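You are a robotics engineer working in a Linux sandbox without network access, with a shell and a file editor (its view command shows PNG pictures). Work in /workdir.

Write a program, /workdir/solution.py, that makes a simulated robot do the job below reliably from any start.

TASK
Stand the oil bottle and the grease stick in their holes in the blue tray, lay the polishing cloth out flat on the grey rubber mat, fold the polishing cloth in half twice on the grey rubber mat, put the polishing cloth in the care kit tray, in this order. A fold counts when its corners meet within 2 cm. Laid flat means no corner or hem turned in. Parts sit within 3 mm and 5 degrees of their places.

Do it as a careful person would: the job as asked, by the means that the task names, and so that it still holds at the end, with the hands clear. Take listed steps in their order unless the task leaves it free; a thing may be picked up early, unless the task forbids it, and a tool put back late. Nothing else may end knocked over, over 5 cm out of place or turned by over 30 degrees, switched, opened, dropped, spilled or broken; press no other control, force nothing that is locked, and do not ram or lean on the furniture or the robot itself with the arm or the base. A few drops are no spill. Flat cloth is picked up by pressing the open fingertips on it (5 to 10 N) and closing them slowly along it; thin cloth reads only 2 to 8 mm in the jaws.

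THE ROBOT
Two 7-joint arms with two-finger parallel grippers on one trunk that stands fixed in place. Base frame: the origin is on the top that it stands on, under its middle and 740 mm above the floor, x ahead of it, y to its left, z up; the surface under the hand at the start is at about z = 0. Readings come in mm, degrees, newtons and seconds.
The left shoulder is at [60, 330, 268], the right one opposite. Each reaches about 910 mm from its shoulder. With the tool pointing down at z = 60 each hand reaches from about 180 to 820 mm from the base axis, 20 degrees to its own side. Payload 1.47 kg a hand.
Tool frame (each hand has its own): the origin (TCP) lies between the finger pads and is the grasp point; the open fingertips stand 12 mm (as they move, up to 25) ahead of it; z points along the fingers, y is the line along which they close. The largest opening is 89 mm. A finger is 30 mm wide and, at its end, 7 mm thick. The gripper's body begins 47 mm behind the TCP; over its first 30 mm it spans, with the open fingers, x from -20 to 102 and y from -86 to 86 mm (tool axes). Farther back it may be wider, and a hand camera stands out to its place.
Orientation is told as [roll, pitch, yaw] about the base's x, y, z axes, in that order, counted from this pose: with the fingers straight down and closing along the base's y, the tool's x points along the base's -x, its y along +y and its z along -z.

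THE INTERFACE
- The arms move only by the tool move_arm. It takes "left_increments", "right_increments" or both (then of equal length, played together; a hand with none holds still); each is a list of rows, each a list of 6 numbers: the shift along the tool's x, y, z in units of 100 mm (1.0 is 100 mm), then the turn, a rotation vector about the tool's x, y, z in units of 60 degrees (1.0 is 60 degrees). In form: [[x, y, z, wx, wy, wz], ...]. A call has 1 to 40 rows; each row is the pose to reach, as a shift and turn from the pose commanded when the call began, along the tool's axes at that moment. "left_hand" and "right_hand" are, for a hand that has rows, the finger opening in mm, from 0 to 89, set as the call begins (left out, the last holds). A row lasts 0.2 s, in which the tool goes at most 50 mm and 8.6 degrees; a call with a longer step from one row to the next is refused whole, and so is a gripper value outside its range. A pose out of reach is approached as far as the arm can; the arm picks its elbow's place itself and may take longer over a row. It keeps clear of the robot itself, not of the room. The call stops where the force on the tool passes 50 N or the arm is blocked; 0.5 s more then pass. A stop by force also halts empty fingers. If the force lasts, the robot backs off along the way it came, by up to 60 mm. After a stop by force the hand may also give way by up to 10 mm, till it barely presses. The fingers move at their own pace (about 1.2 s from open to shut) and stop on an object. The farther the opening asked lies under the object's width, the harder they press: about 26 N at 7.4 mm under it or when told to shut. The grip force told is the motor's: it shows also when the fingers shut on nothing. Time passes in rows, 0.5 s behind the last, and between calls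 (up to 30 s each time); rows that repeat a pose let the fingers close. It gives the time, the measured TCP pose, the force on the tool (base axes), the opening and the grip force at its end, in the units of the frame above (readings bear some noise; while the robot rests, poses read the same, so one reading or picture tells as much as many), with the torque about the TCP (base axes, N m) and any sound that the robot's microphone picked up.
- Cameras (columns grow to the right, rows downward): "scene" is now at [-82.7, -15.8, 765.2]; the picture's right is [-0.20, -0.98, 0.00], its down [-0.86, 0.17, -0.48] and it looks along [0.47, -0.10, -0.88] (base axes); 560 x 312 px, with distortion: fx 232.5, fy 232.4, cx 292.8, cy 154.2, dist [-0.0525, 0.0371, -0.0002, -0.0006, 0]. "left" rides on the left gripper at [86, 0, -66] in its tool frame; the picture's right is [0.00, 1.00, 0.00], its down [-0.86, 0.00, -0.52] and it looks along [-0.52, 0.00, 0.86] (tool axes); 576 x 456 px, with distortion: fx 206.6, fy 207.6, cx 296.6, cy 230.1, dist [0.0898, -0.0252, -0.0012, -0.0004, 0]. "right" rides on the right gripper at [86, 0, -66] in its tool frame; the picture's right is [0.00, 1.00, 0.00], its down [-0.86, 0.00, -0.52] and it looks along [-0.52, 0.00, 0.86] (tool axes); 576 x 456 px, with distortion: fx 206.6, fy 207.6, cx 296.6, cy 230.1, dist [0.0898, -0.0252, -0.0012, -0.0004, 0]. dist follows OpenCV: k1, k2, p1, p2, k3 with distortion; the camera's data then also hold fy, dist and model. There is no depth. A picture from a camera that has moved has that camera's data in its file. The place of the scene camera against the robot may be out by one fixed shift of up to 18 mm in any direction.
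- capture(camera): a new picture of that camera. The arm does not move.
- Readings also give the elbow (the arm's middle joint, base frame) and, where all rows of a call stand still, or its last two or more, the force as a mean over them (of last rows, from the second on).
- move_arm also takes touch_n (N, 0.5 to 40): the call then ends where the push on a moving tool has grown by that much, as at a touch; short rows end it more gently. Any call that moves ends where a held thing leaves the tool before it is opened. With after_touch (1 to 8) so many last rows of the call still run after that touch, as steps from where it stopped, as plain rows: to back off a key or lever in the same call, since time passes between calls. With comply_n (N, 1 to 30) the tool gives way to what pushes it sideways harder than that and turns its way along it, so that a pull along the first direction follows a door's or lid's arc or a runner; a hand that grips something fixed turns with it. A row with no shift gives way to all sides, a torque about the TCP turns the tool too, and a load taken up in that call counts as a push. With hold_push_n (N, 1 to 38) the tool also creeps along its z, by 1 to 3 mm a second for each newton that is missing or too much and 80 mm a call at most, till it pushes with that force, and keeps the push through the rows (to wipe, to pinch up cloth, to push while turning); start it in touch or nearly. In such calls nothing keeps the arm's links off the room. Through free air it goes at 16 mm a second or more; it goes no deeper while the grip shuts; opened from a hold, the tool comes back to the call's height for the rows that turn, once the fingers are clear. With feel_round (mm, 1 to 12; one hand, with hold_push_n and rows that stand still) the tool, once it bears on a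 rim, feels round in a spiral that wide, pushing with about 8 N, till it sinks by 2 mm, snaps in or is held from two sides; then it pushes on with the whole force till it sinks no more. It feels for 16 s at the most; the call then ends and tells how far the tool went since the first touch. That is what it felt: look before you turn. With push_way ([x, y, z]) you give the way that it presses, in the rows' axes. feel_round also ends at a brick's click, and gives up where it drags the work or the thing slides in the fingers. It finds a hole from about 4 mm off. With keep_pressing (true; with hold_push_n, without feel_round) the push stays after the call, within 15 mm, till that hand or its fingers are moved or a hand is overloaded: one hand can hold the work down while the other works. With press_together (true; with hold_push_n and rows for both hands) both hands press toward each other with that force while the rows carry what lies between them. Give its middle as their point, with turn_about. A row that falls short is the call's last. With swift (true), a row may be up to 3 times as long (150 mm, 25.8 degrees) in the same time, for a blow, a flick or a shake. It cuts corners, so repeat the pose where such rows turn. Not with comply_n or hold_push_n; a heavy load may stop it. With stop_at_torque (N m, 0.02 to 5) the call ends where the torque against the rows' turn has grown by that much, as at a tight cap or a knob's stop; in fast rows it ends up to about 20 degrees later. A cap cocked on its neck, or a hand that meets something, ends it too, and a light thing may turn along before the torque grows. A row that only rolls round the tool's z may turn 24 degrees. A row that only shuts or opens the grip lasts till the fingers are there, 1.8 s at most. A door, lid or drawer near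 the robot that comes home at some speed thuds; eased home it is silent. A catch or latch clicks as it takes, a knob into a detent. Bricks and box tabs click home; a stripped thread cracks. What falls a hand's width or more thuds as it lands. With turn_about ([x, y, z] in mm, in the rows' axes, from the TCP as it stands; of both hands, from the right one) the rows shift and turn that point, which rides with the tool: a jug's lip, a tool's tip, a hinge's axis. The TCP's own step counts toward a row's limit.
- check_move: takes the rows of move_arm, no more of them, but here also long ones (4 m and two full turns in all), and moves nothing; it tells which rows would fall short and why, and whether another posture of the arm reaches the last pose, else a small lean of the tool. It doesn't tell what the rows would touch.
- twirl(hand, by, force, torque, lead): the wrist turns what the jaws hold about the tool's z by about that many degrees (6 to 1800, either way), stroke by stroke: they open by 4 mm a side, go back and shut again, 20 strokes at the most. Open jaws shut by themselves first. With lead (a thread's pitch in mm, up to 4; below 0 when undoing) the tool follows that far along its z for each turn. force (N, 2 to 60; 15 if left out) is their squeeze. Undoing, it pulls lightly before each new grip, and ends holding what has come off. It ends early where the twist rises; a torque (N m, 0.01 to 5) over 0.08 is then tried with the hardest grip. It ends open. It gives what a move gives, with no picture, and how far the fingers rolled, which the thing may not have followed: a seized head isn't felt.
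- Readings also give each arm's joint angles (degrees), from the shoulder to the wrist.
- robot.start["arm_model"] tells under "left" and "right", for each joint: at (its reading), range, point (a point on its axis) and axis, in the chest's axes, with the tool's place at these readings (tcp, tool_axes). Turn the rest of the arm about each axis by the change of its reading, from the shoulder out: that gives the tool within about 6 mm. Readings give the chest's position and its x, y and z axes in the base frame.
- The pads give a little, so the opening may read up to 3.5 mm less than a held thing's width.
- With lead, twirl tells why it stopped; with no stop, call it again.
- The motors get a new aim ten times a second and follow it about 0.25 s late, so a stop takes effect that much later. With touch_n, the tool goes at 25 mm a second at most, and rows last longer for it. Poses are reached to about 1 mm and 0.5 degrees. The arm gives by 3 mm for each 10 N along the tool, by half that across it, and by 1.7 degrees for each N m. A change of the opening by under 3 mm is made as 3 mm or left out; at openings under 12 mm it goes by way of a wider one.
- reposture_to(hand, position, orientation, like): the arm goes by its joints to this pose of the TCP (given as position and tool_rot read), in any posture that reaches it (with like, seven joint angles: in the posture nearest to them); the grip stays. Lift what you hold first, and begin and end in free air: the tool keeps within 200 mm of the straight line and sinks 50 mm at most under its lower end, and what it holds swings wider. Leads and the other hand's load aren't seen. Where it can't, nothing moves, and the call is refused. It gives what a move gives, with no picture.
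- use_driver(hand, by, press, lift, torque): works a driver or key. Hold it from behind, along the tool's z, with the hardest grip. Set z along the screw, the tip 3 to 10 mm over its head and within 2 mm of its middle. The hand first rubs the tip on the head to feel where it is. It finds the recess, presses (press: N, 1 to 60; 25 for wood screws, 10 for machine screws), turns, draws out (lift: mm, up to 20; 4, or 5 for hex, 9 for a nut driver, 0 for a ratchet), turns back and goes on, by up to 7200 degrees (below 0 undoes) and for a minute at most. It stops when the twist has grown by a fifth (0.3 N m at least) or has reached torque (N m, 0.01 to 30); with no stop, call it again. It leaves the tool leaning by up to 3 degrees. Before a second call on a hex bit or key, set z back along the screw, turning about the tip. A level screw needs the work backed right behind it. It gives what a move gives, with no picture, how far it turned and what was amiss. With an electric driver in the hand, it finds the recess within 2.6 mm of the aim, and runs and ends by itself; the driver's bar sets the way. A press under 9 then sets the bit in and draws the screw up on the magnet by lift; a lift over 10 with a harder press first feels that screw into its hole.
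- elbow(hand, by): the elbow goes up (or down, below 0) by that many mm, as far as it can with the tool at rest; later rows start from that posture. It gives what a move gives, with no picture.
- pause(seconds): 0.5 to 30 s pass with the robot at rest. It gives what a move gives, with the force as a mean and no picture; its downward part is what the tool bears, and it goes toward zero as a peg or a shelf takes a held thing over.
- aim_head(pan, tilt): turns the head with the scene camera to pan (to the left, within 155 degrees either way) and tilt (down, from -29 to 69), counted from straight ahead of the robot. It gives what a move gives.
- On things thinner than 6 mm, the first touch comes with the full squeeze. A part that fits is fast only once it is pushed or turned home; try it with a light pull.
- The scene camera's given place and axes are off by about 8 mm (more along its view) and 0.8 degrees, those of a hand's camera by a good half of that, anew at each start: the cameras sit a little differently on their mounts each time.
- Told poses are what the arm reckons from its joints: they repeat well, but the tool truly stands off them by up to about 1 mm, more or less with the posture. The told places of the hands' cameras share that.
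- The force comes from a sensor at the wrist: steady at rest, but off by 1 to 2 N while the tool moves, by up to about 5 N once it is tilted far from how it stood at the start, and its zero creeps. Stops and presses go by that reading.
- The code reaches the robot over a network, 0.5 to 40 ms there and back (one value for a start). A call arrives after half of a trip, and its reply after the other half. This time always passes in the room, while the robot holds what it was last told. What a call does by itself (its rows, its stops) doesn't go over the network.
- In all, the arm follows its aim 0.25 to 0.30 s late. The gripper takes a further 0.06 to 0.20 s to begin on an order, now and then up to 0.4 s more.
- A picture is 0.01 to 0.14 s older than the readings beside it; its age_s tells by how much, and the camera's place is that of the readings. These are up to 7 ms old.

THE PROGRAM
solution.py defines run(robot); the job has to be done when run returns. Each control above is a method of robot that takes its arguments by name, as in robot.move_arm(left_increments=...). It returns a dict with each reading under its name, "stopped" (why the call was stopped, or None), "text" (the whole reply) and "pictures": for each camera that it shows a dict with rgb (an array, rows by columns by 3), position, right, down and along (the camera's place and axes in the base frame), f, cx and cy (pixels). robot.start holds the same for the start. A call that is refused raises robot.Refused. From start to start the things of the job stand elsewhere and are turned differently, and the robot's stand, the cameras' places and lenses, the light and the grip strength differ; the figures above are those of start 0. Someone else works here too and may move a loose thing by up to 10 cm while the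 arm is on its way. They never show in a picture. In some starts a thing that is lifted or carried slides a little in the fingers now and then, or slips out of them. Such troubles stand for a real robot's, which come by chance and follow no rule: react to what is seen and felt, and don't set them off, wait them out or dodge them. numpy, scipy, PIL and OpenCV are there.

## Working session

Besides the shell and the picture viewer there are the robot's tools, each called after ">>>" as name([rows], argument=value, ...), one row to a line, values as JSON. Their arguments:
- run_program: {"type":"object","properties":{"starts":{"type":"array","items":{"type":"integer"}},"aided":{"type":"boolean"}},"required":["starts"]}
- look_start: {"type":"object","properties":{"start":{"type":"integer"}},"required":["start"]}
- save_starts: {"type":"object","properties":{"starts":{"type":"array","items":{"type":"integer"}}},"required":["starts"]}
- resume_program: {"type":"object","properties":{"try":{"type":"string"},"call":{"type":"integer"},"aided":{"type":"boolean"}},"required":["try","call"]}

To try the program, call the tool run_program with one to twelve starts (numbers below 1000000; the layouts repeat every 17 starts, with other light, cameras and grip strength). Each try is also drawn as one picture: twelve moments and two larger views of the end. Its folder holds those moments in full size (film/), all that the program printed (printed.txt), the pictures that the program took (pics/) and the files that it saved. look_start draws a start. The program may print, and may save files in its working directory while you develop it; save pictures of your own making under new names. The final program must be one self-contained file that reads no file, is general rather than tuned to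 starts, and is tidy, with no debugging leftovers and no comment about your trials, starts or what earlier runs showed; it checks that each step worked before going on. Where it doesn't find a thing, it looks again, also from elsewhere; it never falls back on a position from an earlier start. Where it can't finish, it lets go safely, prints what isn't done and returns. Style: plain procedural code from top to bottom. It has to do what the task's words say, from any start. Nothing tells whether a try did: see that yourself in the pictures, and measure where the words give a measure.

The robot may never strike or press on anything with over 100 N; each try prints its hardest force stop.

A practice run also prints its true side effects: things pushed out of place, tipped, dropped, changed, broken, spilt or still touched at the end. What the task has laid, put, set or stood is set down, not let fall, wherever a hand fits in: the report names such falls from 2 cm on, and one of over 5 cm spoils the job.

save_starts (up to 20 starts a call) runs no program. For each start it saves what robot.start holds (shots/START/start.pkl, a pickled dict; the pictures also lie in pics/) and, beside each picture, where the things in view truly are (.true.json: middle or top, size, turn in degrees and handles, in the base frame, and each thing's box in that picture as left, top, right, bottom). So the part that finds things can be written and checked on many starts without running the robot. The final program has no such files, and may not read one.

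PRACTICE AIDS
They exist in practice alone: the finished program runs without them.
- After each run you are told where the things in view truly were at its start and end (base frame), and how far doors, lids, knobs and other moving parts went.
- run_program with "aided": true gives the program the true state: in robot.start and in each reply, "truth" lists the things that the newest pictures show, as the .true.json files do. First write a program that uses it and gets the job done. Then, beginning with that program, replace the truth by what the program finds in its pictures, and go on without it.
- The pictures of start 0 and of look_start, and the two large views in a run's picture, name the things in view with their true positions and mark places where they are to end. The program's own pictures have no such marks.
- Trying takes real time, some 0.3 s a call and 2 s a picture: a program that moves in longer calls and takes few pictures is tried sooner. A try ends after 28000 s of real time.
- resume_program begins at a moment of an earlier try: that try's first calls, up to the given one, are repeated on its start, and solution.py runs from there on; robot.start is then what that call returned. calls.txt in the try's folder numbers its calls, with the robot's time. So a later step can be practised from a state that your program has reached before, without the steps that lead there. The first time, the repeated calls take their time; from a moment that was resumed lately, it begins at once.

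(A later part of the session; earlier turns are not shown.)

```bash
cd /workdir; cat src/p1_sight.py
```

```text
# ---------------------------------------------------------------- pictures

def camera_frame(picture, mount):
    axes = picture["told_axes"]
    return picture["told_place"] + axes @ mount[:3], axes @ turn(mount[3:])


def prepared(shot, camera):
    """A picture with its camera's mount and colour cast corrected."""
    picture = dict(shot, camera=camera, told_place=np.array(shot["position"], float),
                   told_axes=np.c_[shot["right"], shot["down"], shot["along"]])
    picture["place"], picture["axes"] = camera_frame(picture, G["mount"][camera])
    picture["rgb"] = shot["rgb"].astype(np.float32) * G["gain"][camera].astype(np.float32)
    k1, k2, _, _, k3 = shot["dist"]
    r2 = np.arange(1, 6, 0.05)
    picture["widest"] = r2[np.argmax(np.r_[1 + 3 * k1 * r2 + 5 * k2 * r2 ** 2 + 7 * k3 * r2 ** 3, 0][1:] < 0.2)]
    return picture


def capture(camera):
    return prepared(G["robot"].capture(camera=camera)["pictures"][camera], camera)


def project(picture, points):
    x, y, z = np.moveaxis((points - picture["place"]) @ picture["axes"], -1, 0)
    x, y = x / np.maximum(z, 1e-3), y / np.maximum(z, 1e-3)
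    k1, k2, p1, p2, k3 = picture["dist"]
    seen = x * x + y * y < picture["widest"]
    r2 = np.minimum(x * x + y * y, picture["widest"])
    radial = 1 + r2 * (k1 + r2 * (k2 + r2 * k3))
    column = picture["f"] * (x * radial + 2 * p1 * x * y + p2 * (r2 + 2 * x * x)) + picture["cx"]
    row = picture["fy"] * (y * radial + p1 * (r2 + 2 * y * y) + 2 * p2 * x * y) + picture["cy"]
    return np.where(seen, [row, column], -1e4)


def ramp(value, low, high):
    return np.clip((value - low) / (high - low), 0, 1)


def layer(picture, name):
    """How much each pixel has of a colour, 0 to 1, or its plain brightness."""
    if name not in picture:
        r, g, b = np.moveaxis(cv2.GaussianBlur(picture["rgb"], (0, 0), 0.6), -1, 0)
        total = r + g + b + 30
        plain = ramp((np.maximum(np.maximum(r, g), b) - np.minimum(np.minimum(r, g), b)) / total, 0.11, 0.07)
        picture.update(
            seen=np.ones_like(r), light=(r + g + b) / 3, redness=r,
            green=ramp((g - r) / total, 0.07, 0.12) * ramp((b - g) / total, 0.06, 0.03),
            grey=plain * ramp(g, 65, 85) * ramp(g, 215, 185),
            white=plain * ramp(g, 80, 120),
            black=ramp(g - r, 22, 12) * ramp(b - r, 25, 15) * ramp(np.maximum(r, g), 115, 85),
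            red=ramp((r - g) / total, 0.12, 0.34),
            yellow=ramp((g - b) / total, 0.06, 0.19) * ramp((r - g) / total, 0.24, 0.17) * ramp(r - g, -12, 2),
            blue=ramp((b - r) / total, 0.25, 0.33) * ramp((g - r) / total, 0.10, 0.15) * ramp(b - g, 5, 20),
            sky=ramp((b - g) / total, 0.02, 0.06) * ramp(b, 55, 90)
            * ramp((b - r) / total, 0.06, 0.10) * ramp((b - r) / total, 0.33, 0.26))
    return picture[name]


def colour(picture, name, points):
    return map_coordinates(layer(picture, name), project(picture, points), order=1)


def grid(middle, half, cell):
    steps = np.arange(-half, half + cell / 2, cell)
    return np.stack(np.meshgrid(middle[0] + steps, middle[1] + steps, indexing="ij"), -1)


def look_down(hand, target, height, turned=None):
    """Take a picture with the hand's camera from above a place."""
    if turned is None:
        now = yaw_and_lean(hand, *pose_of(hand))[0]
        turned = np.clip(wrist_turn(hand, target, now), 30, 330)
        turned = min(turned + np.arange(-180, 181, 30), key=lambda t: abs(t - turned) / 30 + 99 * (not 30 <= t <= 330)
                     + view_cost(hand, target, height, azimuth(hand, target) + SIDE[hand] * t))
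    yaw = azimuth(hand, target) + SIDE[hand] * turned
    travel({hand: tip_pose(hand, view_tip(target, height, yaw), yaw)}, grip=89, exact=False)
    return capture(hand)


def view_tip(target, height, yaw):
    return at(target[:2] + (70 - 0.4 * height) * way(yaw), height)


def view_cost(hand, target, height, yaw):
    tip = view_tip(target, height, yaw)
    hindrance = sum(max(260 - length(tip[:2] - 50 * way(yaw) - pose_of(h)[0][:2]), 0) for h in G["holding"])
    return strain(hand, tip) / 3 + yaw_cost(hand, [tip], [yaw]) + hindrance / 5


def survey():
    travel({})
    G["survey"] = capture("scene")
    return G["survey"]


def search_pictures(hands, first=None):
    """Pictures for a search: where the thing was last, from the head, then from all over the table."""
    if first is not None:
        yield look_down(min(hands, key=lambda hand: strain(hand, at(first, 280))), first, 280)
    yield survey()
    for angle, hand in itertools.product((-10, -45, 30), hands):
        yield look_down(hand, G["shoulder"][hand][:2] + 400 * way(SIDE[hand] * angle), 300)
    yield look_down("left", G["shoulder"]["left"][:2] + 620 * way(-5), 280)


def best_rectangle(picture, middle, half, z, size, bands, cell, angles):
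    """The rectangle that best shows each colour in its band, which is counted outward from the edge."""
    ground = grid(middle, half, cell)
    maps = [colour(picture, name, at(ground, z)).astype(np.float32) for name, _, _ in bands]
    stamp = grid((0, 0), cell * np.ceil((length(size) / 2 + 30) / cell), cell)
    best = (-1, None, None)
    for angle in angles:
        outside = (np.abs(local(stamp, (0, 0), angle)) - np.divide(size, 2)).max(-1)
        score = 0
        for image, (_, inner, outer) in zip(maps, bands):
            band = ramp(outside, inner - cell / 2, inner + cell / 2) * ramp(outside, outer + cell / 2, outer - cell / 2)
            score += cv2.filter2D(image, -1, np.float32(band / band.sum()), borderType=cv2.BORDER_CONSTANT)
        if score.max() / len(bands) > best[0]:
            best = (score.max() / len(bands), ground.reshape(-1, 2)[score.argmax()], float(angle))
    return best


# ---------------------------------------------------------------- the mat, and the cameras' mounts

def rough_mat(picture, middle, half):
    bands = [("grey", -400, -6), ("grey", -22, -6), ("green", 4, 16)]
    return best_rectangle(picture, middle, half, MAT_Z, MAT_SIZE, bands, 5, range(0, 180, 2))


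def mat_edges(picture, middle, angle):
    """Sight lines, in camera axes, to points on the mat's edges, and the side each belongs to."""
    across = np.arange(-18, 18.1, 0.25)
    points, sides = [], []
    for side in range(4):
        out, along = way(angle + 90 * side), way(angle + 90 * side + 90)
        for s in np.linspace(-0.46, 0.46, 40) * MAT_SIZE[1 - side % 2]:
            line = at(middle + s * along + np.outer(MAT_SIZE[side % 2] / 2 + across, out), MAT_Z)
            pixels = project(picture, line).T
            pixel = np.clip(36 / max(length(pixels[-1] - pixels[0]), 1e-3) / 0.25, 2, 14)
            slope = gaussian_filter1d(colour(picture, "redness", line), 0.7 * pixel, order=1)
            k = int(np.argmin(slope))
            inside, outside = k - int(3 * pixel), k + int(3 * pixel)
            if inside < 0 or outside >= len(line) or colour(picture, "seen", line).min() < 1:
                continue
            if colour(picture, "grey", line[[inside]]) > 0.8 and colour(picture, "green", line[[outside]]) > 0.8:
                points.append(line[k])
                sides.append(side)
    return unit((np.reshape(points, (-1, 3)) - picture["place"]) @ picture["axes"]), np.array(sides, int)


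def fit_mat(pictures, middle, angle):
    """Fit the mat's place and the cameras' mounts together to the edges in several pictures."""
    cameras = sorted({picture["camera"] for picture in pictures})

    def mount(x, camera):
        return x[3 + 6 * cameras.index(camera):][:6]

    def misses(x):
        out = [mount(x, camera) / np.repeat([25, 1.5] if camera == "scene" else [6, 0.7], 3) for camera in cameras]
        for picture, (rays, sides) in zip(pictures, edges):
            place, axes = camera_frame(picture, mount(x, picture["camera"]))
            rays = rays @ axes.T
            distance = (MAT_Z - place[2]) / rays[:, 2]
            hit = place[:2] + distance[:, None] * rays[:, :2]
            off = ((hit - x[:2]) * way(x[2] + 90 * sides).T).sum(1) - np.take(MAT_SIZE, sides % 2) / 2
            out.append(off * -rays[:, 2] * picture["f"] / distance / 0.5)
        return np.concatenate(out)

    x = np.r_[middle, angle, np.concatenate([G["mount"][camera] for camera in cameras])]
    for _ in range(3):
        for picture in pictures:
            picture["place"], picture["axes"] = camera_frame(picture, mount(x, picture["camera"]))
        edges = [mat_edges(picture, x[:2], x[2]) for picture in pictures]
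        x = least_squares(misses, x, loss="soft_l1").x
    if sum(len(sides) for _, sides in edges) < 50 * len(cameras) or np.median(np.abs(misses(x))) > 1:
        raise RuntimeError("the mat's edges were not seen well")
    G["mount"].update({camera: mount(x, camera) for camera in cameras})
    G["mat"] = (x[:2], x[2])


def balance(picture, middle):
    """Take the mat's grey as the camera's measure of colour."""
    spots = at(grid(middle, 150, 15).reshape(-1, 2), MAT_Z)
    pixels = project(picture, spots[colour(picture, "grey", spots) > 0.8]).round().astype(int)
    if pixels.shape[1] > 20:
        G["gain"][picture["camera"]] *= np.array([130, 135, 140]) / np.median(picture["rgb"][tuple(pixels)], 0)


def find_mat():
    for first in search_pictures(HANDS):
        score, first_middle, angle = rough_mat(first, (400, 100), 650)
        if score > 0.62:
            break
    else:
        raise RuntimeError("the mat was not found")
    pictures, middle = [], first_middle
    for hand in ("right", "left"):
        pictures.append(look_down(hand, middle, 310, 130))
        _, middle, angle = rough_mat(pictures[-1], middle, 330)
        balance(pictures[-1], middle)
        corners = [middle + a * 150 * way(angle) + b * 130 * way(angle + 90) for a in (-1, 1) for b in (-1, 1)]
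        corners.sort(key=lambda corner: abs(length(corner - G["shoulder"][hand][:2]) - 460))
        pictures += [look_down(hand, corners[0], 210, 40), look_down(hand, corners[1], 130, 220)]
    if first["camera"] == "scene":
        balance(first, first_middle)
        G["mount"]["scene"][:3] += first["told_axes"].T @ at(middle - first_middle, 0)
        pictures.append(first)
    fit_mat(pictures, middle, angle)


# ---------------------------------------------------------------- the tray

def fit_hole(picture, near, radius, reach):
    """The best round rim of this radius near a place, dark inside: its contrast and its middle."""
    spokes = way(np.arange(0, 360, 7.5)).T
    for half, cell in ((reach, 1.5), (1.5, 0.25)):
        middles = grid(near, half, cell).reshape(-1, 1, 2)
        inner, outer = (colour(picture, "light", at(middles + r * spokes, STRIP_Z)) for r in (radius - 1.2, radius + 2))
        contrast = np.sqrt(np.clip((outer - inner) / (outer + 5), 0, 0.6)).mean(1)
        contrast *= colour(picture, "black", at(middles + (radius + 3) * spokes, STRIP_Z)).mean(1) > 0.6
        near = middles[contrast.argmax(), 0]
    return contrast.max(), near


def fit_tray(picture, near):
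    """The tray's middle and the direction from its hole strip to its bay, or None."""
    bands = [("blue", -5, 0), ("green", 4, 14)]
    _, middle, angle = best_rectangle(picture, near, 330, TRAY_Z, TRAY_SIZE, bands, 4, range(0, 180, 3))
    score, middle, angle = best_rectangle(picture, middle, 210, TRAY_Z, TRAY_SIZE, bands, 1.5, angle + np.arange(-3, 3.1))
    strip = grid((0, 0), 20, 5).reshape(-1, 2) * (1, 5)
    ends = [at(middle - (STRIP_OFFSET + strip[:, :1]) * way(a) + strip[:, 1:] * way(a + 90), STRIP_Z)
            for a in (angle + 90, angle - 90)]
    dark = [colour(picture, "black", end).mean() for end in ends]
    return (middle, angle + (90, -90)[np.argmax(dark)]) if score > 0.5 and max(dark) > 0.25 else None


def tell_holes(picture, middle, angle):
    """Which end of the strip has which part's hole, told by their sizes, or None."""
    def contrasts(ends):
        return [fit_hole(picture, middle - STRIP_OFFSET * way(angle) + end * HOLE_OFFSET * way(angle + 90),
                         part["hole"], 9)[0] for end, part in zip(ends, PARTS.values())]
    ends = max(((1, -1), (-1, 1)), key=lambda ends: sum(contrasts(ends)))
    return dict(zip(PARTS, ends)) if min(contrasts(ends)) > 0.3 else None


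def find_tray():
    bands = [("blue", -400, -5), ("green", 8, 25)]
    for picture in search_pictures(["left"], G["tray"] and G["tray"][0]):
        score, near, _ = best_rectangle(picture, G["shoulder"]["left"][:2] + (250, 0), 620, TRAY_Z / 2, TRAY_SIZE,
                                        bands, 6, range(0, 180, 6))
        if score > 0.45:
            if picture["camera"] == "scene" or length(picture["place"][:2] - near) > 200:
                picture = look_down("left", near, 280)
            tray = fit_tray(picture, near)
            G["hole end"] = G["hole end"] or tray and tell_holes(picture, *tray)
            if tray and G["hole end"]:
                G["tray"], G["tray picture"] = tray, picture
                G["stowed"] = {name: hole_of(name) for name in G["stowed"]}
                return
    raise RuntimeError("the tray was not found")


def hole_of(name):
    middle, angle = G["tray"]
    return middle - STRIP_OFFSET * way(angle) + G["hole end"][name] * HOLE_OFFSET * way(angle + 90)


# ---------------------------------------------------------------- finding the bottle and the stick

def ground_height(points):
    height = np.where(beyond_mat(points) < 0, MAT_Z, 0.0)
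    if G["tray"]:
        on_strip = local(points, *G["tray"])[..., 0] < -STRIP_OFFSET + 30
        height = np.where(beyond_tray(points) < 0, np.where(on_strip, STRIP_Z, TRAY_FLOOR), height)
    return height


def part_match(picture, part, foot, axis, lowest=0):
    """Draw the part over the picture: how well its colours agree, and how much table shows round it."""
    across = unit(np.cross(axis, (0.1, 0.2, 1.0)))
    spokes = way(np.arange(0, 360, 15)).T @ [across, np.cross(axis, across)]
    level = (picture["place"] - foot) @ axis
    rings = sorted((ring for ring in part["outline"] if ring[2] > lowest), key=lambda ring: -abs(ring[0] + ring[2] - 2 * level))
    hulls = project(picture, np.array([np.r_[foot + max(z0, lowest) * axis + r0 * spokes, foot + z1 * axis + r1 * spokes]
                                       for z0, r0, z1, r1, _ in rings])).transpose(1, 2, 0)
    low, high = np.floor(hulls.min((0, 1))).astype(int), np.ceil(hulls.max((0, 1))).astype(int)
    margin = 3 + (high - low).min() // 4
    if (low < -margin).any() or (high >= np.add(picture["rgb"].shape[:2], margin)).any() or (high - low).max() > 330:
        return 0, 0
    low, high = np.maximum(low - margin, 0), np.minimum(high + margin, picture["rgb"].shape[:2])
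    box = np.s_[low[0]:high[0], low[1]:high[1]]
    drawing = np.zeros((*(3 * (high - low)), 3), np.uint8)
    for hull, ring in zip(hulls, rings):
        corners = np.int32(((hull - low)[:, ::-1] * 3 + 1) * 16)
        cv2.fillConvexPoly(drawing, cv2.convexHull(corners), [255 * (c == ring[4]) for c in part["colours"]], shift=4)
    drawing = cv2.GaussianBlur(cv2.resize(drawing, tuple((high - low)[::-1]), interpolation=cv2.INTER_AREA) / 255, (0, 0), 0.7)
    whole = drawing.sum(-1)
    around = (1 - whole) / (1 - whole).sum()
    agreement = []
    for k, name in enumerate(part["colours"]):
        drawn, shown = drawing[..., k], layer(picture, name)[box]
        if name in ("white", "black"):
            # These two count outside the drawing only where the ground has little of them.
            shown = shown * np.maximum(np.minimum(2 * whole, 1), 1 - 4 * (shown * around).sum())
        slack = 0.02 * whole.sum() + 4
        agreement.append((2 * (drawn * shown).sum() + slack) / ((drawn ** 2).sum() + (shown ** 2).sum() + slack))
    table = np.maximum(layer(picture, "green")[box], layer(picture, "grey")[box])
    return np.prod(agreement) ** (1 / len(agreement)), (table * around).sum()


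def part_pose(part, x):
    """A foot and an axis: of a part standing at x, y, or lying there toward a third number's bearing."""
    if len(x) == 2:
        return at(x, ground_height(x)), UP
    axis = at(way(x[2]), 0)
    return at(x[:2], ground_height(x[:2]) + part["width"] / 2) - part["key height"] * axis, axis


def climb(quality, x):
    """The best quality near a first guess, and where it is."""
    simplex = np.vstack([x, x + np.diag([3, 3, 8][:len(x)])])
    result = minimize(lambda x: -quality(x), x, method="Nelder-Mead",
                      options=dict(initial_simplex=simplex, xatol=0.1, fatol=0.01))
    return -result.fun, result.x


def fit_upright(picture, name, foot, lowest=0):
    """An upright part whose foot is at a known height: its quality of match and its place."""
    return climb(lambda x: part_match(picture, PARTS[name], at(x, foot[2]), UP, lowest)[0], foot[:2])


def sightings(picture, name, near=(400, 50), reach=700):
    """What may be the part, standing or lying, best first: each its quality of match, foot and axis."""
    part = PARTS[name]
    spots = grid(near, reach, 3)
    reachable = (spots[..., 0] > 30) & (np.minimum(*(length(spots - G["shoulder"][hand][:2]) for hand in HANDS)) < 820)
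    found = []
    for lying in (False, True):
        height = part["width"] / 2 if lying else part["key height"]
        mask = reachable & (colour(picture, part["colours"][0], at(spots, ground_height(spots) + height)) > 0.5)
        _, _, stats, middles = cv2.connectedComponentsWithStats(np.uint8(mask))
        for middle in middles[(stats[:, 4] > 8) & (stats[:, 4] < 700)]:
            spot = spots[0, 0] + 3 * middle[::-1]
            tries = [np.r_[spot, angle] for angle in range(0, 360, 20)] if lying else [spot]
            x = max(tries, key=lambda x: part_match(picture, part, *part_pose(part, x))[0])
            agreement, table = part_match(picture, part, *part_pose(part, x))
            if agreement > 0.3 and table > 0.3:
                quality, x = climb(lambda x: part_match(picture, part, *part_pose(part, x))[0] - 0.03 * lying, x)
                found.append((quality, *part_pose(part, x)))
    return sorted(found, key=lambda sighting: -sighting[0]) + [(0, None, None)]


def nearer_hand(place):
    return min(HANDS, key=lambda hand: strain(hand, at(place, 100)) + length(place[:2] - G["shoulder"][hand][:2]) / 10)


def find_part(name):
    """A part's foot and axis. What is not seen plainly gets a closer look."""
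    looked_at = []
    for picture in search_pictures(("right", "left")):
        for quality, foot, axis in sightings(picture, name)[:3]:
            if 0.45 < quality < 0.88 and all(length(foot - place) > 60 for place in looked_at):
                looked_at.append(foot)
                hand = nearer_hand(foot)
                aside = foot[:2] + 100 * way(azimuth(hand, foot) - SIDE[hand] * 30)
                quality, foot, axis = sightings(look_down(hand, aside, 190, 150), name, foot[:2], 130)[0]
            if quality >= 0.86:
                return foot, axis
    raise RuntimeError("the %s was not found" % name)


# ---------------------------------------------------------------- the cloth's outline

def cloth_outline(picture, near, half, z=MAT_Z + 1, cell=1.0):
    """The edge of the largest yellow patch, anticlockwise, with a point to each mm."""
    ground = grid(near, half, cell)
    yellow = cv2.GaussianBlur(colour(picture, "yellow", at(ground, z)), (0, 0), 0.8) > 0.5
    contours = cv2.findContours(np.uint8(yellow), cv2.RETR_EXTERNAL, cv2.CHAIN_APPROX_NONE)[0]
    contour = max(contours, key=cv2.contourArea, default=None)
    if contour is None or cv2.contourArea(contour) * cell ** 2 < 4000:
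        return None
    points = ground[0, 0] + cell * contour[:, 0, ::-1]
    points = gaussian_filter1d(points[::1 if area(points) > 0 else -1], 1.5, axis=0, mode="wrap")
    run = np.r_[0, np.cumsum(length(np.roll(points, -1, 0) - points))]
    return np.stack([np.interp(np.arange(0, run[-1]), run, np.r_[x, x[0]]) for x in points.T], 1)


def area(outline):
    x, y = outline.T
    return (x @ np.roll(y, -1) - y @ np.roll(x, -1)) / 2


def box_of(outline):
    """The corners, anticlockwise, of the smallest rectangle round an outline."""
    box = cv2.boxPoints(cv2.minAreaRect(np.float32(outline))).astype(float)
    return box[::1 if area(box) > 0 else -1]


def inward_of(outline, reach=12):
    along = unit(np.roll(outline, -reach, 0) - np.roll(outline, reach, 0))
    return along[:, ::-1] * (-1, 1)


def bends(outline):
    """How sharply the outline turns at each point; above zero at a tip."""
    before, after = outline - np.roll(outline, 30, 0), np.roll(outline, -30, 0) - outline
    return gaussian_filter1d(wrap(bearing(after.T) - bearing(before.T)), 2, mode="wrap")


def tips_of(picture, outline):
    """The outline's tips that are in plain view, in order. A tip's fault is how unlike a flat corner it looks."""
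    outside = at(outline - 7 * inward_of(outline, 4), MAT_Z)
    free = sum(colour(picture, name, outside) for name in ("green", "grey"))
    bend = bends(outline)
    tips = []
    for k in np.flatnonzero((bend > 35) & (bend == maximum_filter1d(bend, 41, mode="wrap"))):
        runs = [(k + sign * np.arange(10, 60)) % len(outline) for sign in (1, -1)]
        if min(free[run].mean() for run in runs) > 0.5:
            (a, along_a), (b, along_b) = lines = [line_through(outline[run]) for run in runs]
            meeting = a + np.linalg.lstsq(np.c_[along_a, -along_b], b - a, rcond=None)[0][0] * along_a
            blunt = length(meeting - outline[k])
            wavy = max(np.abs(local(outline[run], p, bearing(along))[:, 1]).max() for run, (p, along) in zip(runs, lines))
            tips.append({"index": k, "place": meeting if blunt < 15 else outline[k], "inward": unit(along_a + along_b),
                         "fault": blunt + 2 * wavy + 20 * abs(along_a @ along_b)})
    return tips


def line_through(points):
    along = np.linalg.svd(points - points.mean(0), full_matrices=False)[2][0]
    return points.mean(0), along * np.sign(along @ (points[-1] - points[0]))


def tip_near(picture, guess, inward, reach):
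    """The cloth's tip nearest to a guess that points much the same way, or None."""
    outline = cloth_outline(picture, guess, reach + 110)
    tips = [] if outline is None else tips_of(picture, outline)
    places = [tip["place"] for tip in tips if length(tip["place"] - guess) < reach and tip["inward"] @ inward > 0.4]
    return min(places, key=lambda place: length(place - guess), default=None)


def look_at_cloth(hand, near, height=320):
    picture = look_down(hand, near, height)
    return picture, cloth_outline(picture, near, 420)


def find_cloth():
    """A picture from above the cloth's middle, and its outline there."""
    rough = (cloth_outline(picture, (380, 50), 650, 10, 3) for picture in search_pictures(HANDS))
    for near in itertools.chain([G["cloth"]], (None if o is None else box_of(o).mean(0) for o in rough)):
        for _ in range(0 if near is None else 3):
            picture, outline = look_at_cloth(nearer_hand(near), near)
            if outline is None:
                break
            G["cloth"] = box_of(outline).mean(0)
            if length(G["cloth"] - near) < 40:
                return picture, outline
            near = G["cloth"]
    raise RuntimeError("the cloth was not found")
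```

```bash
cd /workdir; cat src/p3_cloth.py
```

```text
# ---------------------------------------------------------------- pinching and carrying cloth

def fingertips(hand):
    p, R = pose_of(hand)
    return p + TIP * R[:, 2]


def yaw_now(hand):
    return yaw_and_lean(hand, *pose_of(hand))[0]


def tips_ahead(gap):
    return np.interp(gap, (0, 25, 40, 55, 70, 89), (24.6, 25.3, 24.4, 22.1, 18.8, 12.3))


def load_of(hand):
    """The force in N and the torque in N mm on a hand, in its tool's axes."""
    return np.array([reading(hand, "contact_force"), np.multiply(reading(hand, "torque"), 1000)]) @ pose_of(hand)[1]


def evening_roll(hand):
    """The roll that makes the two fingertips of a pressing hand bear alike. One that bears little slides over cloth."""
    force, torque = load_of(hand) - G["unloaded"][hand]
    gap = reading(hand, "finger_gap")
    moment = torque[0] + tips_ahead(gap) * force[1]
    return moment * (0.0012 + 0.8 / (gap / 2 + 3.5) ** 2)


def work_pressed(paths, gap=None, most=0.3):
    """Go on pressing, and take each hand from the first of its poses through the others."""
    rolls = {hand: turn((np.clip(evening_roll(hand), -most, most), 0, 0)) for hand in paths}
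    play({hand: [(p, R @ rolls[hand]) for p, R in poses[1:]] for hand, poses in paths.items()}, gap,
         {hand: poses[0] for hand, poses in paths.items()}, hold_push_n=PUSH)


def press_on(hands):
    """From just above the cloth, press on it with both fingertips of each hand."""
    G["unloaded"] = {hand: load_of(hand) for hand in hands}
    for _ in range(3):
        stay(hands, 6, hold_push_n=PUSH)
        if min(G["unloaded"][hand][0, 2] - load_of(hand)[0, 2] for hand in hands) > PUSH / 2:
            break
    else:
        raise RuntimeError("the fingertips met nothing to press on")
    for _ in range(3):
        if max(abs(evening_roll(hand)) for hand in hands) < 0.25:
            break
        work_pressed({hand: [pose_of(hand)] * 3 for hand in hands}, most=0.8)


def jaws_pose(hand, grip, depth, gap, z, stack=0):
    """Fingers astride an edge, with their tips at height z and the inner one a depth inside it, whatever the gap.

    The outer finger is held lower by the stack under the inner one, unless it still has the mat's edge to climb.
    """
    edge, inward, yaw = grip
    climbs = ground_height(edge + (depth - gap - 3) * inward) < ground_height(edge + depth * inward)
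    tilt = leaning(inward, np.degrees(np.arctan2(-1 if climbs else stack, max(gap, 12) + 7)))
    pitched = (tool(yaw) @ turn((0, pitch, 0)) for pitch in sorted(range(-32, 33, 4), key=abs))
    R = tilt @ min(pitched, key=lambda R: overreach(hand, at(edge + depth / 2 * inward, MAT_Z + TIP), R, 10))
    return at(edge + (depth - max(gap, 3) / 2) * inward, z) - tips_ahead(gap) * R[:, 2], R


def press_and_slide(grips, stances, above, stack=0):
    """Come down on the cloth, and work the fingers through stances: each the inner one's depth, and the gap."""
    move({hand: [jaws_pose(hand, grip, *stances[0], ground_height(grip[0] + stances[0][0] * grip[1]) + above + rise, stack)
                 for rise in (45, 16, 0)] for hand, grip in grips.items()}, step=25, rest=2)
    press_on(grips)
    for before, after in itertools.pairwise(np.array(stances, float)):
        work_pressed({hand: [jaws_pose(hand, grip, *stance, 0, stack) for stance in (before, (before + after) / 2, after)]
                      for hand, grip in grips.items()}, after[1])


def take_up(hands):
    """Lift what has been pinched a little. The arms spring back from pressing, and longer moves are true again."""
    G["holding"].update(dict.fromkeys(hands, 1.0))
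    move({hand: [shifted(hand, 14 * UP)] for hand in hands}, rest=1)


def hover_for_pinch(grips):
    travel({hand: jaws_pose(hand, grip, *PINCH[0], 90) for hand, grip in grips.items()}, grip=PINCH[0][1], rest=1, exact=False)


def close_on(grips, picture_of, above, stack=LAYER, stances=PINCH):
    """Pinch the cloth at each hand's (edge, inward, yaw), if the pictures show its edge there."""
    for hand, (edge, inward, _) in grips.items():
        inside, outside = colour(picture_of[hand], "yellow", at(edge + np.outer((34, -25), inward), MAT_Z))
        if inside < 0.5 or outside > 0.5:
            raise RuntimeError("the cloth is no longer where it was")
    press_and_slide(grips, stances, above, stack)
    G["inward"].update({hand: bearing(inward) - yaw for hand, (_, inward, yaw) in grips.items()})
    take_up(grips)


def pinch_corners(grips):
    """Take a corner with each hand, after a close look at it."""
    hover_for_pinch(grips)
    pictures = {hand: capture(hand) for hand in grips}
    for hand, (corner, inward, yaw) in grips.items():
        seen = tip_near(pictures[hand], corner, inward, 25)
        grips[hand] = (corner if seen is None else seen, inward, yaw)
    close_on(grips, pictures, 8)


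def smooth(grips):
    """Press the outer finger on the cloth just inside its edge, and draw it outward."""
    travel({hand: jaws_pose(hand, grip, *SMOOTH[0], 58) for hand, grip in grips.items()}, grip=SMOOTH[0][1], rest=1, exact=False)
    press_and_slide(grips, SMOOTH, 10)
    move({hand: [shifted(hand, 60 * UP)] for hand in grips})


def grip_now(hand):
    """The edge that a hand holds, as it will lie when it is flat again."""
    inward = way(yaw_now(hand) + G["inward"][hand])
    return fingertips(hand)[:2] - (PINCH[-1][0] - 1.5) * inward, inward, yaw_now(hand)


def set_free(hands):
    """Let the held corners spring open, and smooth them down."""
    grips = {hand: grip_now(hand) for hand in hands}
    release(hands, 45)
    smooth(grips)


def poses_along(hand, tips, yaws):
    """Poses for the fingertips' way on from where they are; the wrist stops short of its travel's ends."""
    turns = [wrist_turn(hand, p, yaw) for p, yaw in zip([fingertips(hand), *tips], [yaw_now(hand), *yaws])]
    turns = np.clip(np.unwrap(turns, period=360)[1:], 10, 350)
    return [tip_pose(hand, tip, azimuth(hand, tip) + SIDE[hand] * turned) for tip, turned in zip(tips, turns)]


def way_along(profile, origin, body):
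    return [at(origin + s * body, MAT_Z + z) for s, z in profile]


def hem_between(left, right):
    """A line between the hands: its middle, the bearing that it faces and its width."""
    return (left + right) / 2, wrap(bearing(left - right) - 90), length((left - right)[:2])


def hem_ends(hand, middles, facings, width):
    return [middle + at(SIDE[hand] * width / 2 * way(facing + 90), 0) for middle, facing in zip(middles, facings)]


def hem_cost(middles, facing, width):
    """How awkward it is to carry a hem through these places; the arms must not come to cross."""
    ends = {hand: hem_ends(hand, middles, [facing] * len(middles), width) for hand in HANDS}
    cost = (facing / 15) ** 2 + 3 * max(abs(facing) - 60, 0)
    for hand in HANDS:
        strains = [strain(hand, tip) for tip in ends[hand]]
        cost += max(strains) + strains[-1] + 2 * max(10 - beyond_tray(ends[hand]).min(), 0)
    return cost


def carry_hem(middles, facing=None, width=None, step=30, **options):
    """Carry what both hands hold through these places. It turns and widens on the way to the first."""
    start, facing_now, width_now = hem_between(*map(fingertips, HANDS))
    turned = 0 if facing is None else wrap(facing - facing_now)
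    shares = np.linspace(0, 1, int(abs(turned) / 15) + 2)[1:]
    middles = [start + share * (middles[0] - start) for share in shares] + list(middles[1:])
    turns = turned * np.r_[shares, np.ones(len(middles) - len(shares))]
    ends = {hand: hem_ends(hand, middles, facing_now + turns, width or width_now) for hand in HANDS}
    return move({hand: poses_along(hand, ends[hand], yaw_now(hand) + turns) for hand in HANDS}, step=step, **options)


def plan_hem(ends, slant, middles, facing):
    """The cost and the grips of taking a hem by its corners and carrying it through these places.

    The cloth's body lies to the left of the way from the first end to the second.
    """
    body = way(bearing(ends[1] - ends[0]) + 90)
    corners = dict(zip(HANDS, sorted(ends, key=lambda end: -end[1])))
    middle, facing_now, width = hem_between(*corners.values())
    width -= 80 * way(slant)[1]
    cost = hem_cost([at(middle + 30 * body, MAT_Z)], facing_now, width) + abs(facing - facing_now) / 10
    grips = {}
    for hand, corner in corners.items():
        outward = SIDE[hand] * way(facing_now + 90)
        inward, yaw = way(slant) @ [body, -outward], bearing(way(slant) @ [-outward, -body])
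        tips = [at(corner + 30 * inward, MAT_Z), *hem_ends(hand, middles, [facing] * len(middles), width)]
        yaws = yaw + np.r_[0, np.full(len(middles), facing - facing_now)]
        # The cameras go on the outside where they can; between hands that are close they have no room.
        costs = [yaw_cost(hand, tips, yaws), yaw_cost(hand, tips, yaws + 180) + 20 + 5 * max(250 - width, 0)]
        grips[hand] = (corner, inward, yaw + 180 * np.argmin(costs))
        pitch = np.degrees(length(jaws_pose(hand, grips[hand], *PINCH[0], MAT_Z)[1][:2, 2]))
        cost += min(costs) + strain(hand, tips[0]) + 4 * pitch
    return cost + hem_cost(middles, facing, width), grips


def side_of(ends):
    """Whether the cloth's body lies ahead of this hem (1) or behind it (-1)."""
    return 1 if ends[0][1] > ends[1][1] else -1


def lift_hem(body, slack):
    """Peel the cloth off the table, rising toward its body so as not to drag it."""
    middle, _, width = hem_between(*map(fingertips, HANDS))
    carry_hem(way_along([(20, 45), (50, 130), (110, 320)], middle[:2], body), width=max(width - slack, min(width, APART)), step=40)


def stretch():
    """Draw the hands apart, in front of the robot, until the cloth between them is taut. Gives their distance."""
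    middle = at(np.mean([G["shoulder"][hand] for hand in HANDS], 0)[:2] + (340, 0), 340)
    carry_hem([middle], 0, rest=2)
    if not carry_hem([middle], 0, 470, step=5, touch_n=3):
        raise RuntimeError("the cloth did not come taut")
    check_hold()
    return hem_between(*map(fingertips, HANDS))[2] - 8


def square_hands(side, width):
    """Turn each hand to suit a corner of the hem that they hold, with the cloth's body on this side of it."""
    carry_hem([hem_between(*map(fingertips, HANDS))[0]], width=width - 12)
    move({hand: poses_along(hand, [fingertips(hand)], [bearing((side, -SIDE[hand])) - G["inward"][hand]]) for hand in HANDS})


# ---------------------------------------------------------------- laying the cloth out flat

def off_table(points):
    spots = at(points, 0)
    table = colour(G["survey"], "green", spots) + colour(G["survey"], "yellow", spots) > 0.5
    return np.where(table | (beyond_mat(points) < 0), 0, 60) + np.maximum(70 - beyond_tray(points), 0)


def pinch_edge(picture, outline):
    """Take the cloth by its edge, best a hand's width along a hem from a flat corner. Gives the hand that has it."""
    inward, unlikely = inward_of(outline, 20), np.full(len(outline), 40.0)
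    for tip, sign, run in itertools.product(tips_of(picture, outline), (1, -1), range(80, 130)):
        k = (tip["index"] + sign * run) % len(outline)
        unlikely[k] = min(unlikely[k], tip["fault"] + 3 * max(run - length(outline[k] - tip["place"]), 0) + abs(run - 105) / 5)
    unlikely += np.abs(bends(outline)) / 5 + G["dice"].uniform(0, 6, len(outline))

    def grip(hand, k, slant):
        closing = way(bearing(inward[k]) + slant)
        return outline[k], closing, best_yaw(hand, [at(outline[k], 0)], [bearing(closing) + 90])

    def cost(choice):
        hand, k, _ = choice
        tip = at(outline[k] + 30 * inward[k], MAT_Z)
        return (unlikely[k] + 1.5 * strain(hand, tip) + yaw_cost(hand, [tip], [grip(*choice)[2]])
                + off_table(outline[[k]] - 15 * inward[k])[0] / 2 - 4 * SIDE[hand])
    hand, k, slant = min(itertools.product(HANDS, range(0, len(outline), 10), (-28, 28)), key=cost)
    grips = {hand: grip(hand, k, slant)}
    hover_for_pinch(grips)
    close_on(grips, {hand: capture(hand)}, 20)
    return hand


def pinch_top(outline):
    """Take only the top layer of folded cloth, off its middle. Gives the hand that has it."""
    box = box_of(outline)
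    spot = box.mean(0) + G["dice"].choice((-1, 1), 2) * (0.22, 0.1) @ (box[1:3] - box[:2])
    hand, along = min(HANDS, key=lambda hand: strain(hand, at(spot, MAT_Z))), bearing(box[1] - box[0])
    grips = {hand: (spot - 15 * way(along), way(along), 0, best_yaw(hand, [at(spot, 0)], [along]) - along)}
    travel({hand: ridge_pose(grips[hand], RIDGE_GAPS[0], 70)}, grip=RIDGE_GAPS[0])
    press_down(grips, RIDGE_GAPS[0], 20)
    close_ridge(grips)
    take_up(grips)
    return hand


def drag_out(hand):
    """Let the cloth hang from one hand and trail it out, so that a corner comes to lie at its far end."""
    def cost(choice):
        end, body = choice[0], way(SIDE[hand] * choice[1])
        tails = end + np.outer((0, 250, 350, 450), body)
        return (sum(strain(hand, tip) for tip in way_along(DRAG[::3], end, body)) + off_table(tails).sum()
                + sum(strain(OTHER[hand], at(tail, MAT_Z)) for tail in tails[1:])
                + abs(choice[1] + 90) / 5 + length(tails[2] - G["mat"][0]) / 20)
    end, angle = min(itertools.product(grid(G["mat"][0], 240, 40).reshape(-1, 2), range(-135, -44, 15)), key=cost)
    body = way(SIDE[hand] * angle)
    tips = [at(fingertips(hand), 300)] + way_along(DRAG, end, body)
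    move({hand: [tip_pose(hand, tips[0], yaw_now(hand))]
          + [tip_pose(hand, tip, azimuth(hand, tip) + SIDE[hand] * 150) for tip in tips[1:]]}, step=35)
    return end + 300 * body


def pinch_tip(hand, near, score):
    """Look at the cloth about a place, and take the tip that scores best among those clear of the other hand."""
    picture, outline = look_at_cloth(hand, near, 240)
    tips = [] if outline is None else tips_of(picture, outline)
    tips = [tip for tip in tips if length(tip["place"] + 30 * tip["inward"] - fingertips(OTHER[hand])[:2]) > APART - 25]
    if not tips:
        raise RuntimeError("no free corner of the cloth was seen")
    best = max(tips, key=lambda tip: score(tip["place"]) - min(tip["fault"], 30))
    corner, inward = best["place"], best["inward"]
    pinch_corners({hand: (corner, inward, best_yaw(hand, [at(corner + 30 * inward, 0)], [bearing(inward) + 90]))})
    return inward


def trail_out(width):
    """Lay what hangs between the hands toward the robot, with its lowest tip on the mat."""
    def cost(choice):
        end, facing = choice
        lowest = end + np.outer((200, 310), way(facing))
        return (hem_cost(way_along(TRAIL[::3], end, way(facing)), facing, width)
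                + off_table(lowest).sum() + np.clip(beyond_mat(lowest) + 40, 0, 60).sum() / 3
                + sum(strain(hand, at(lowest[1], MAT_Z)) for hand in HANDS))
    end, facing = min(itertools.product(grid(G["mat"][0], 240, 40).reshape(-1, 2), range(-60, 61, 20)), key=cost)
    carry_hem(way_along(TRAIL, end, way(facing)), facing, width)
    return end, way(facing)


def plan_lay(side):
    """The cost, way and facing of the best lay on the mat, with the body ahead of the hem (1) or behind it (-1)."""
    middle, angle = G["mat"]
    plans = []
    for facing, shift, lay in itertools.product(wrap(angle + np.arange(0, 360, 90)), (-25, 0, 25), LAYS):
        end = middle + shift * way(angle) - side * (CLOTH / 2 - 25) * way(facing)
        middles = way_along(lay, end, side * way(facing))
        plans.append((hem_cost(middles[::3], facing, 290) + abs(shift) / 6 - lay[0][0] / 4, middles, facing))
    return min(plans, key=lambda plan: plan[0])


def lay_flat(side, width):
    _, middles, facing = plan_lay(side)
    carry_hem(middles[:1], facing, width, rest=3)
    carry_hem(middles[1:], facing, width)
    G["cloth"] = G["mat"][0]
    set_free(HANDS)


def shake_out(picture, outline):
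    """From any heap, get to two neighbouring corners: what hangs lowest is a corner."""
    folded = 0.8 * area(box_of(outline)) < area(outline) < 0.62 * CLOTH ** 2 and beyond_mat(outline).max() < 30
    older = pinch_top(outline) if folded else pinch_edge(picture, outline)
    G["cloth"] = None
    tail = drag_out(older)
    pinch_tip(OTHER[older], tail, lambda tip: length(tip - fingertips(older)[:2]))
    lift_hem(np.zeros(2), 30)
    width = stretch()
    for _ in range(3):
        end, body = trail_out(width)
        kept = fingertips(OTHER[older])[:2]
        release([older], 50)
        inward = pinch_tip(older, end + 170 * body, lambda tip: (tip - end) @ body - max(270 - length(tip - kept), 0))
        facing = hem_between(*map(fingertips, HANDS))[1]
        side = np.sign(inward @ way(facing))
        lift_hem(side * way(facing), 30)
        width = stretch()
        if 240 < width < 320:
            square_hands(side, width)
            return lay_flat(side, stretch())
        older = OTHER[older]
    trail_out(width)
    release(HANDS, 50)


def plan_relay(picture, outline):
    """The grips and the side of the best hem that lies whole and flat, or None."""
    plans = []
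    for a, b in itertools.permutations(tips_of(picture, outline), 2):
        ends = np.array([a["place"], b["place"]])
        edge = np.roll(outline, -a["index"], 0)[:(b["index"] - a["index"]) % len(outline)]
        crooked = np.abs(local(edge, ends[0], bearing(ends[1] - ends[0]))[:, 1]).max()
        short = abs(length(ends[1] - ends[0]) - CLOTH)
        if short < 35 and crooked < 25 and max(a["fault"], b["fault"]) < 22:
            side = side_of(ends)
            _, middles, facing = plan_lay(side)
            cost, grips = plan_hem(ends, 45, middles[::3], facing)
            plans.append((cost / 4 + short + crooked + a["fault"] + b["fault"], grips, side))
    return min(plans, key=lambda plan: plan[0])[1:] if plans else None


def corners_of(picture, outline):
    """The four tips at the corners of the cloth's box, or None."""
    tips = tips_of(picture, outline)
    found = [min(tips, key=lambda tip: length(tip["place"] - corner), default=None) for corner in box_of(outline)]
    whole = tips and all(length(tip["place"] - corner) < 40 for tip, corner in zip(found, box_of(outline)))
    return found if whole else None


def sides_of(corners):
    return length(np.roll(corners, -1, 0) - corners)


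def flat_report(picture, outline):
    tips = corners_of(picture, outline)
    if tips is None:
        return None
    corners = np.array([tip["place"] for tip in tips])
    return area(outline) / CLOTH ** 2, sides_of(corners), np.array([tip["fault"] for tip in tips]), beyond_mat(outline).max()


def lies_flat(picture, outline):
    report = flat_report(picture, outline)
    return report is not None and report[0] > 0.96 and report[1].min() > 315 and report[2].max() < 15 and report[3] < 3


def smooth_corners(tips):
    """Smooth out the corners that are a little bent."""
    for tip in tips:
        hand, spot = nearer_hand(tip["place"]), at(tip["place"], MAT_Z)
        if tip["fault"] > 10 and strain(hand, spot) < 25:
            smooth({hand: (tip["place"], tip["inward"], best_yaw(hand, [spot], [bearing(tip["inward"]) + 90]))})


def lay_again(grips, side):
    pinch_corners(grips)
    lift_hem(side * way(hem_between(*map(fingertips, HANDS))[1]), 5)
    lay_flat(side, stretch())


def flatten():
    picture, outline = find_cloth()
    for _ in range(8):
        if area(outline) > 0.9 * CLOTH ** 2 and not lies_flat(picture, outline):
            smooth_corners(corners_of(picture, outline) or [])
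            picture, outline = find_cloth()
        if lies_flat(picture, outline):
            G["folds"] = 0
            return
        plan = area(outline) > 0.6 * CLOTH ** 2 and plan_relay(picture, outline)
        if plan:
            lay_again(*plan)
        else:
            shake_out(picture, outline)
        picture, outline = find_cloth()
    raise RuntimeError("the cloth would not lie flat")
```

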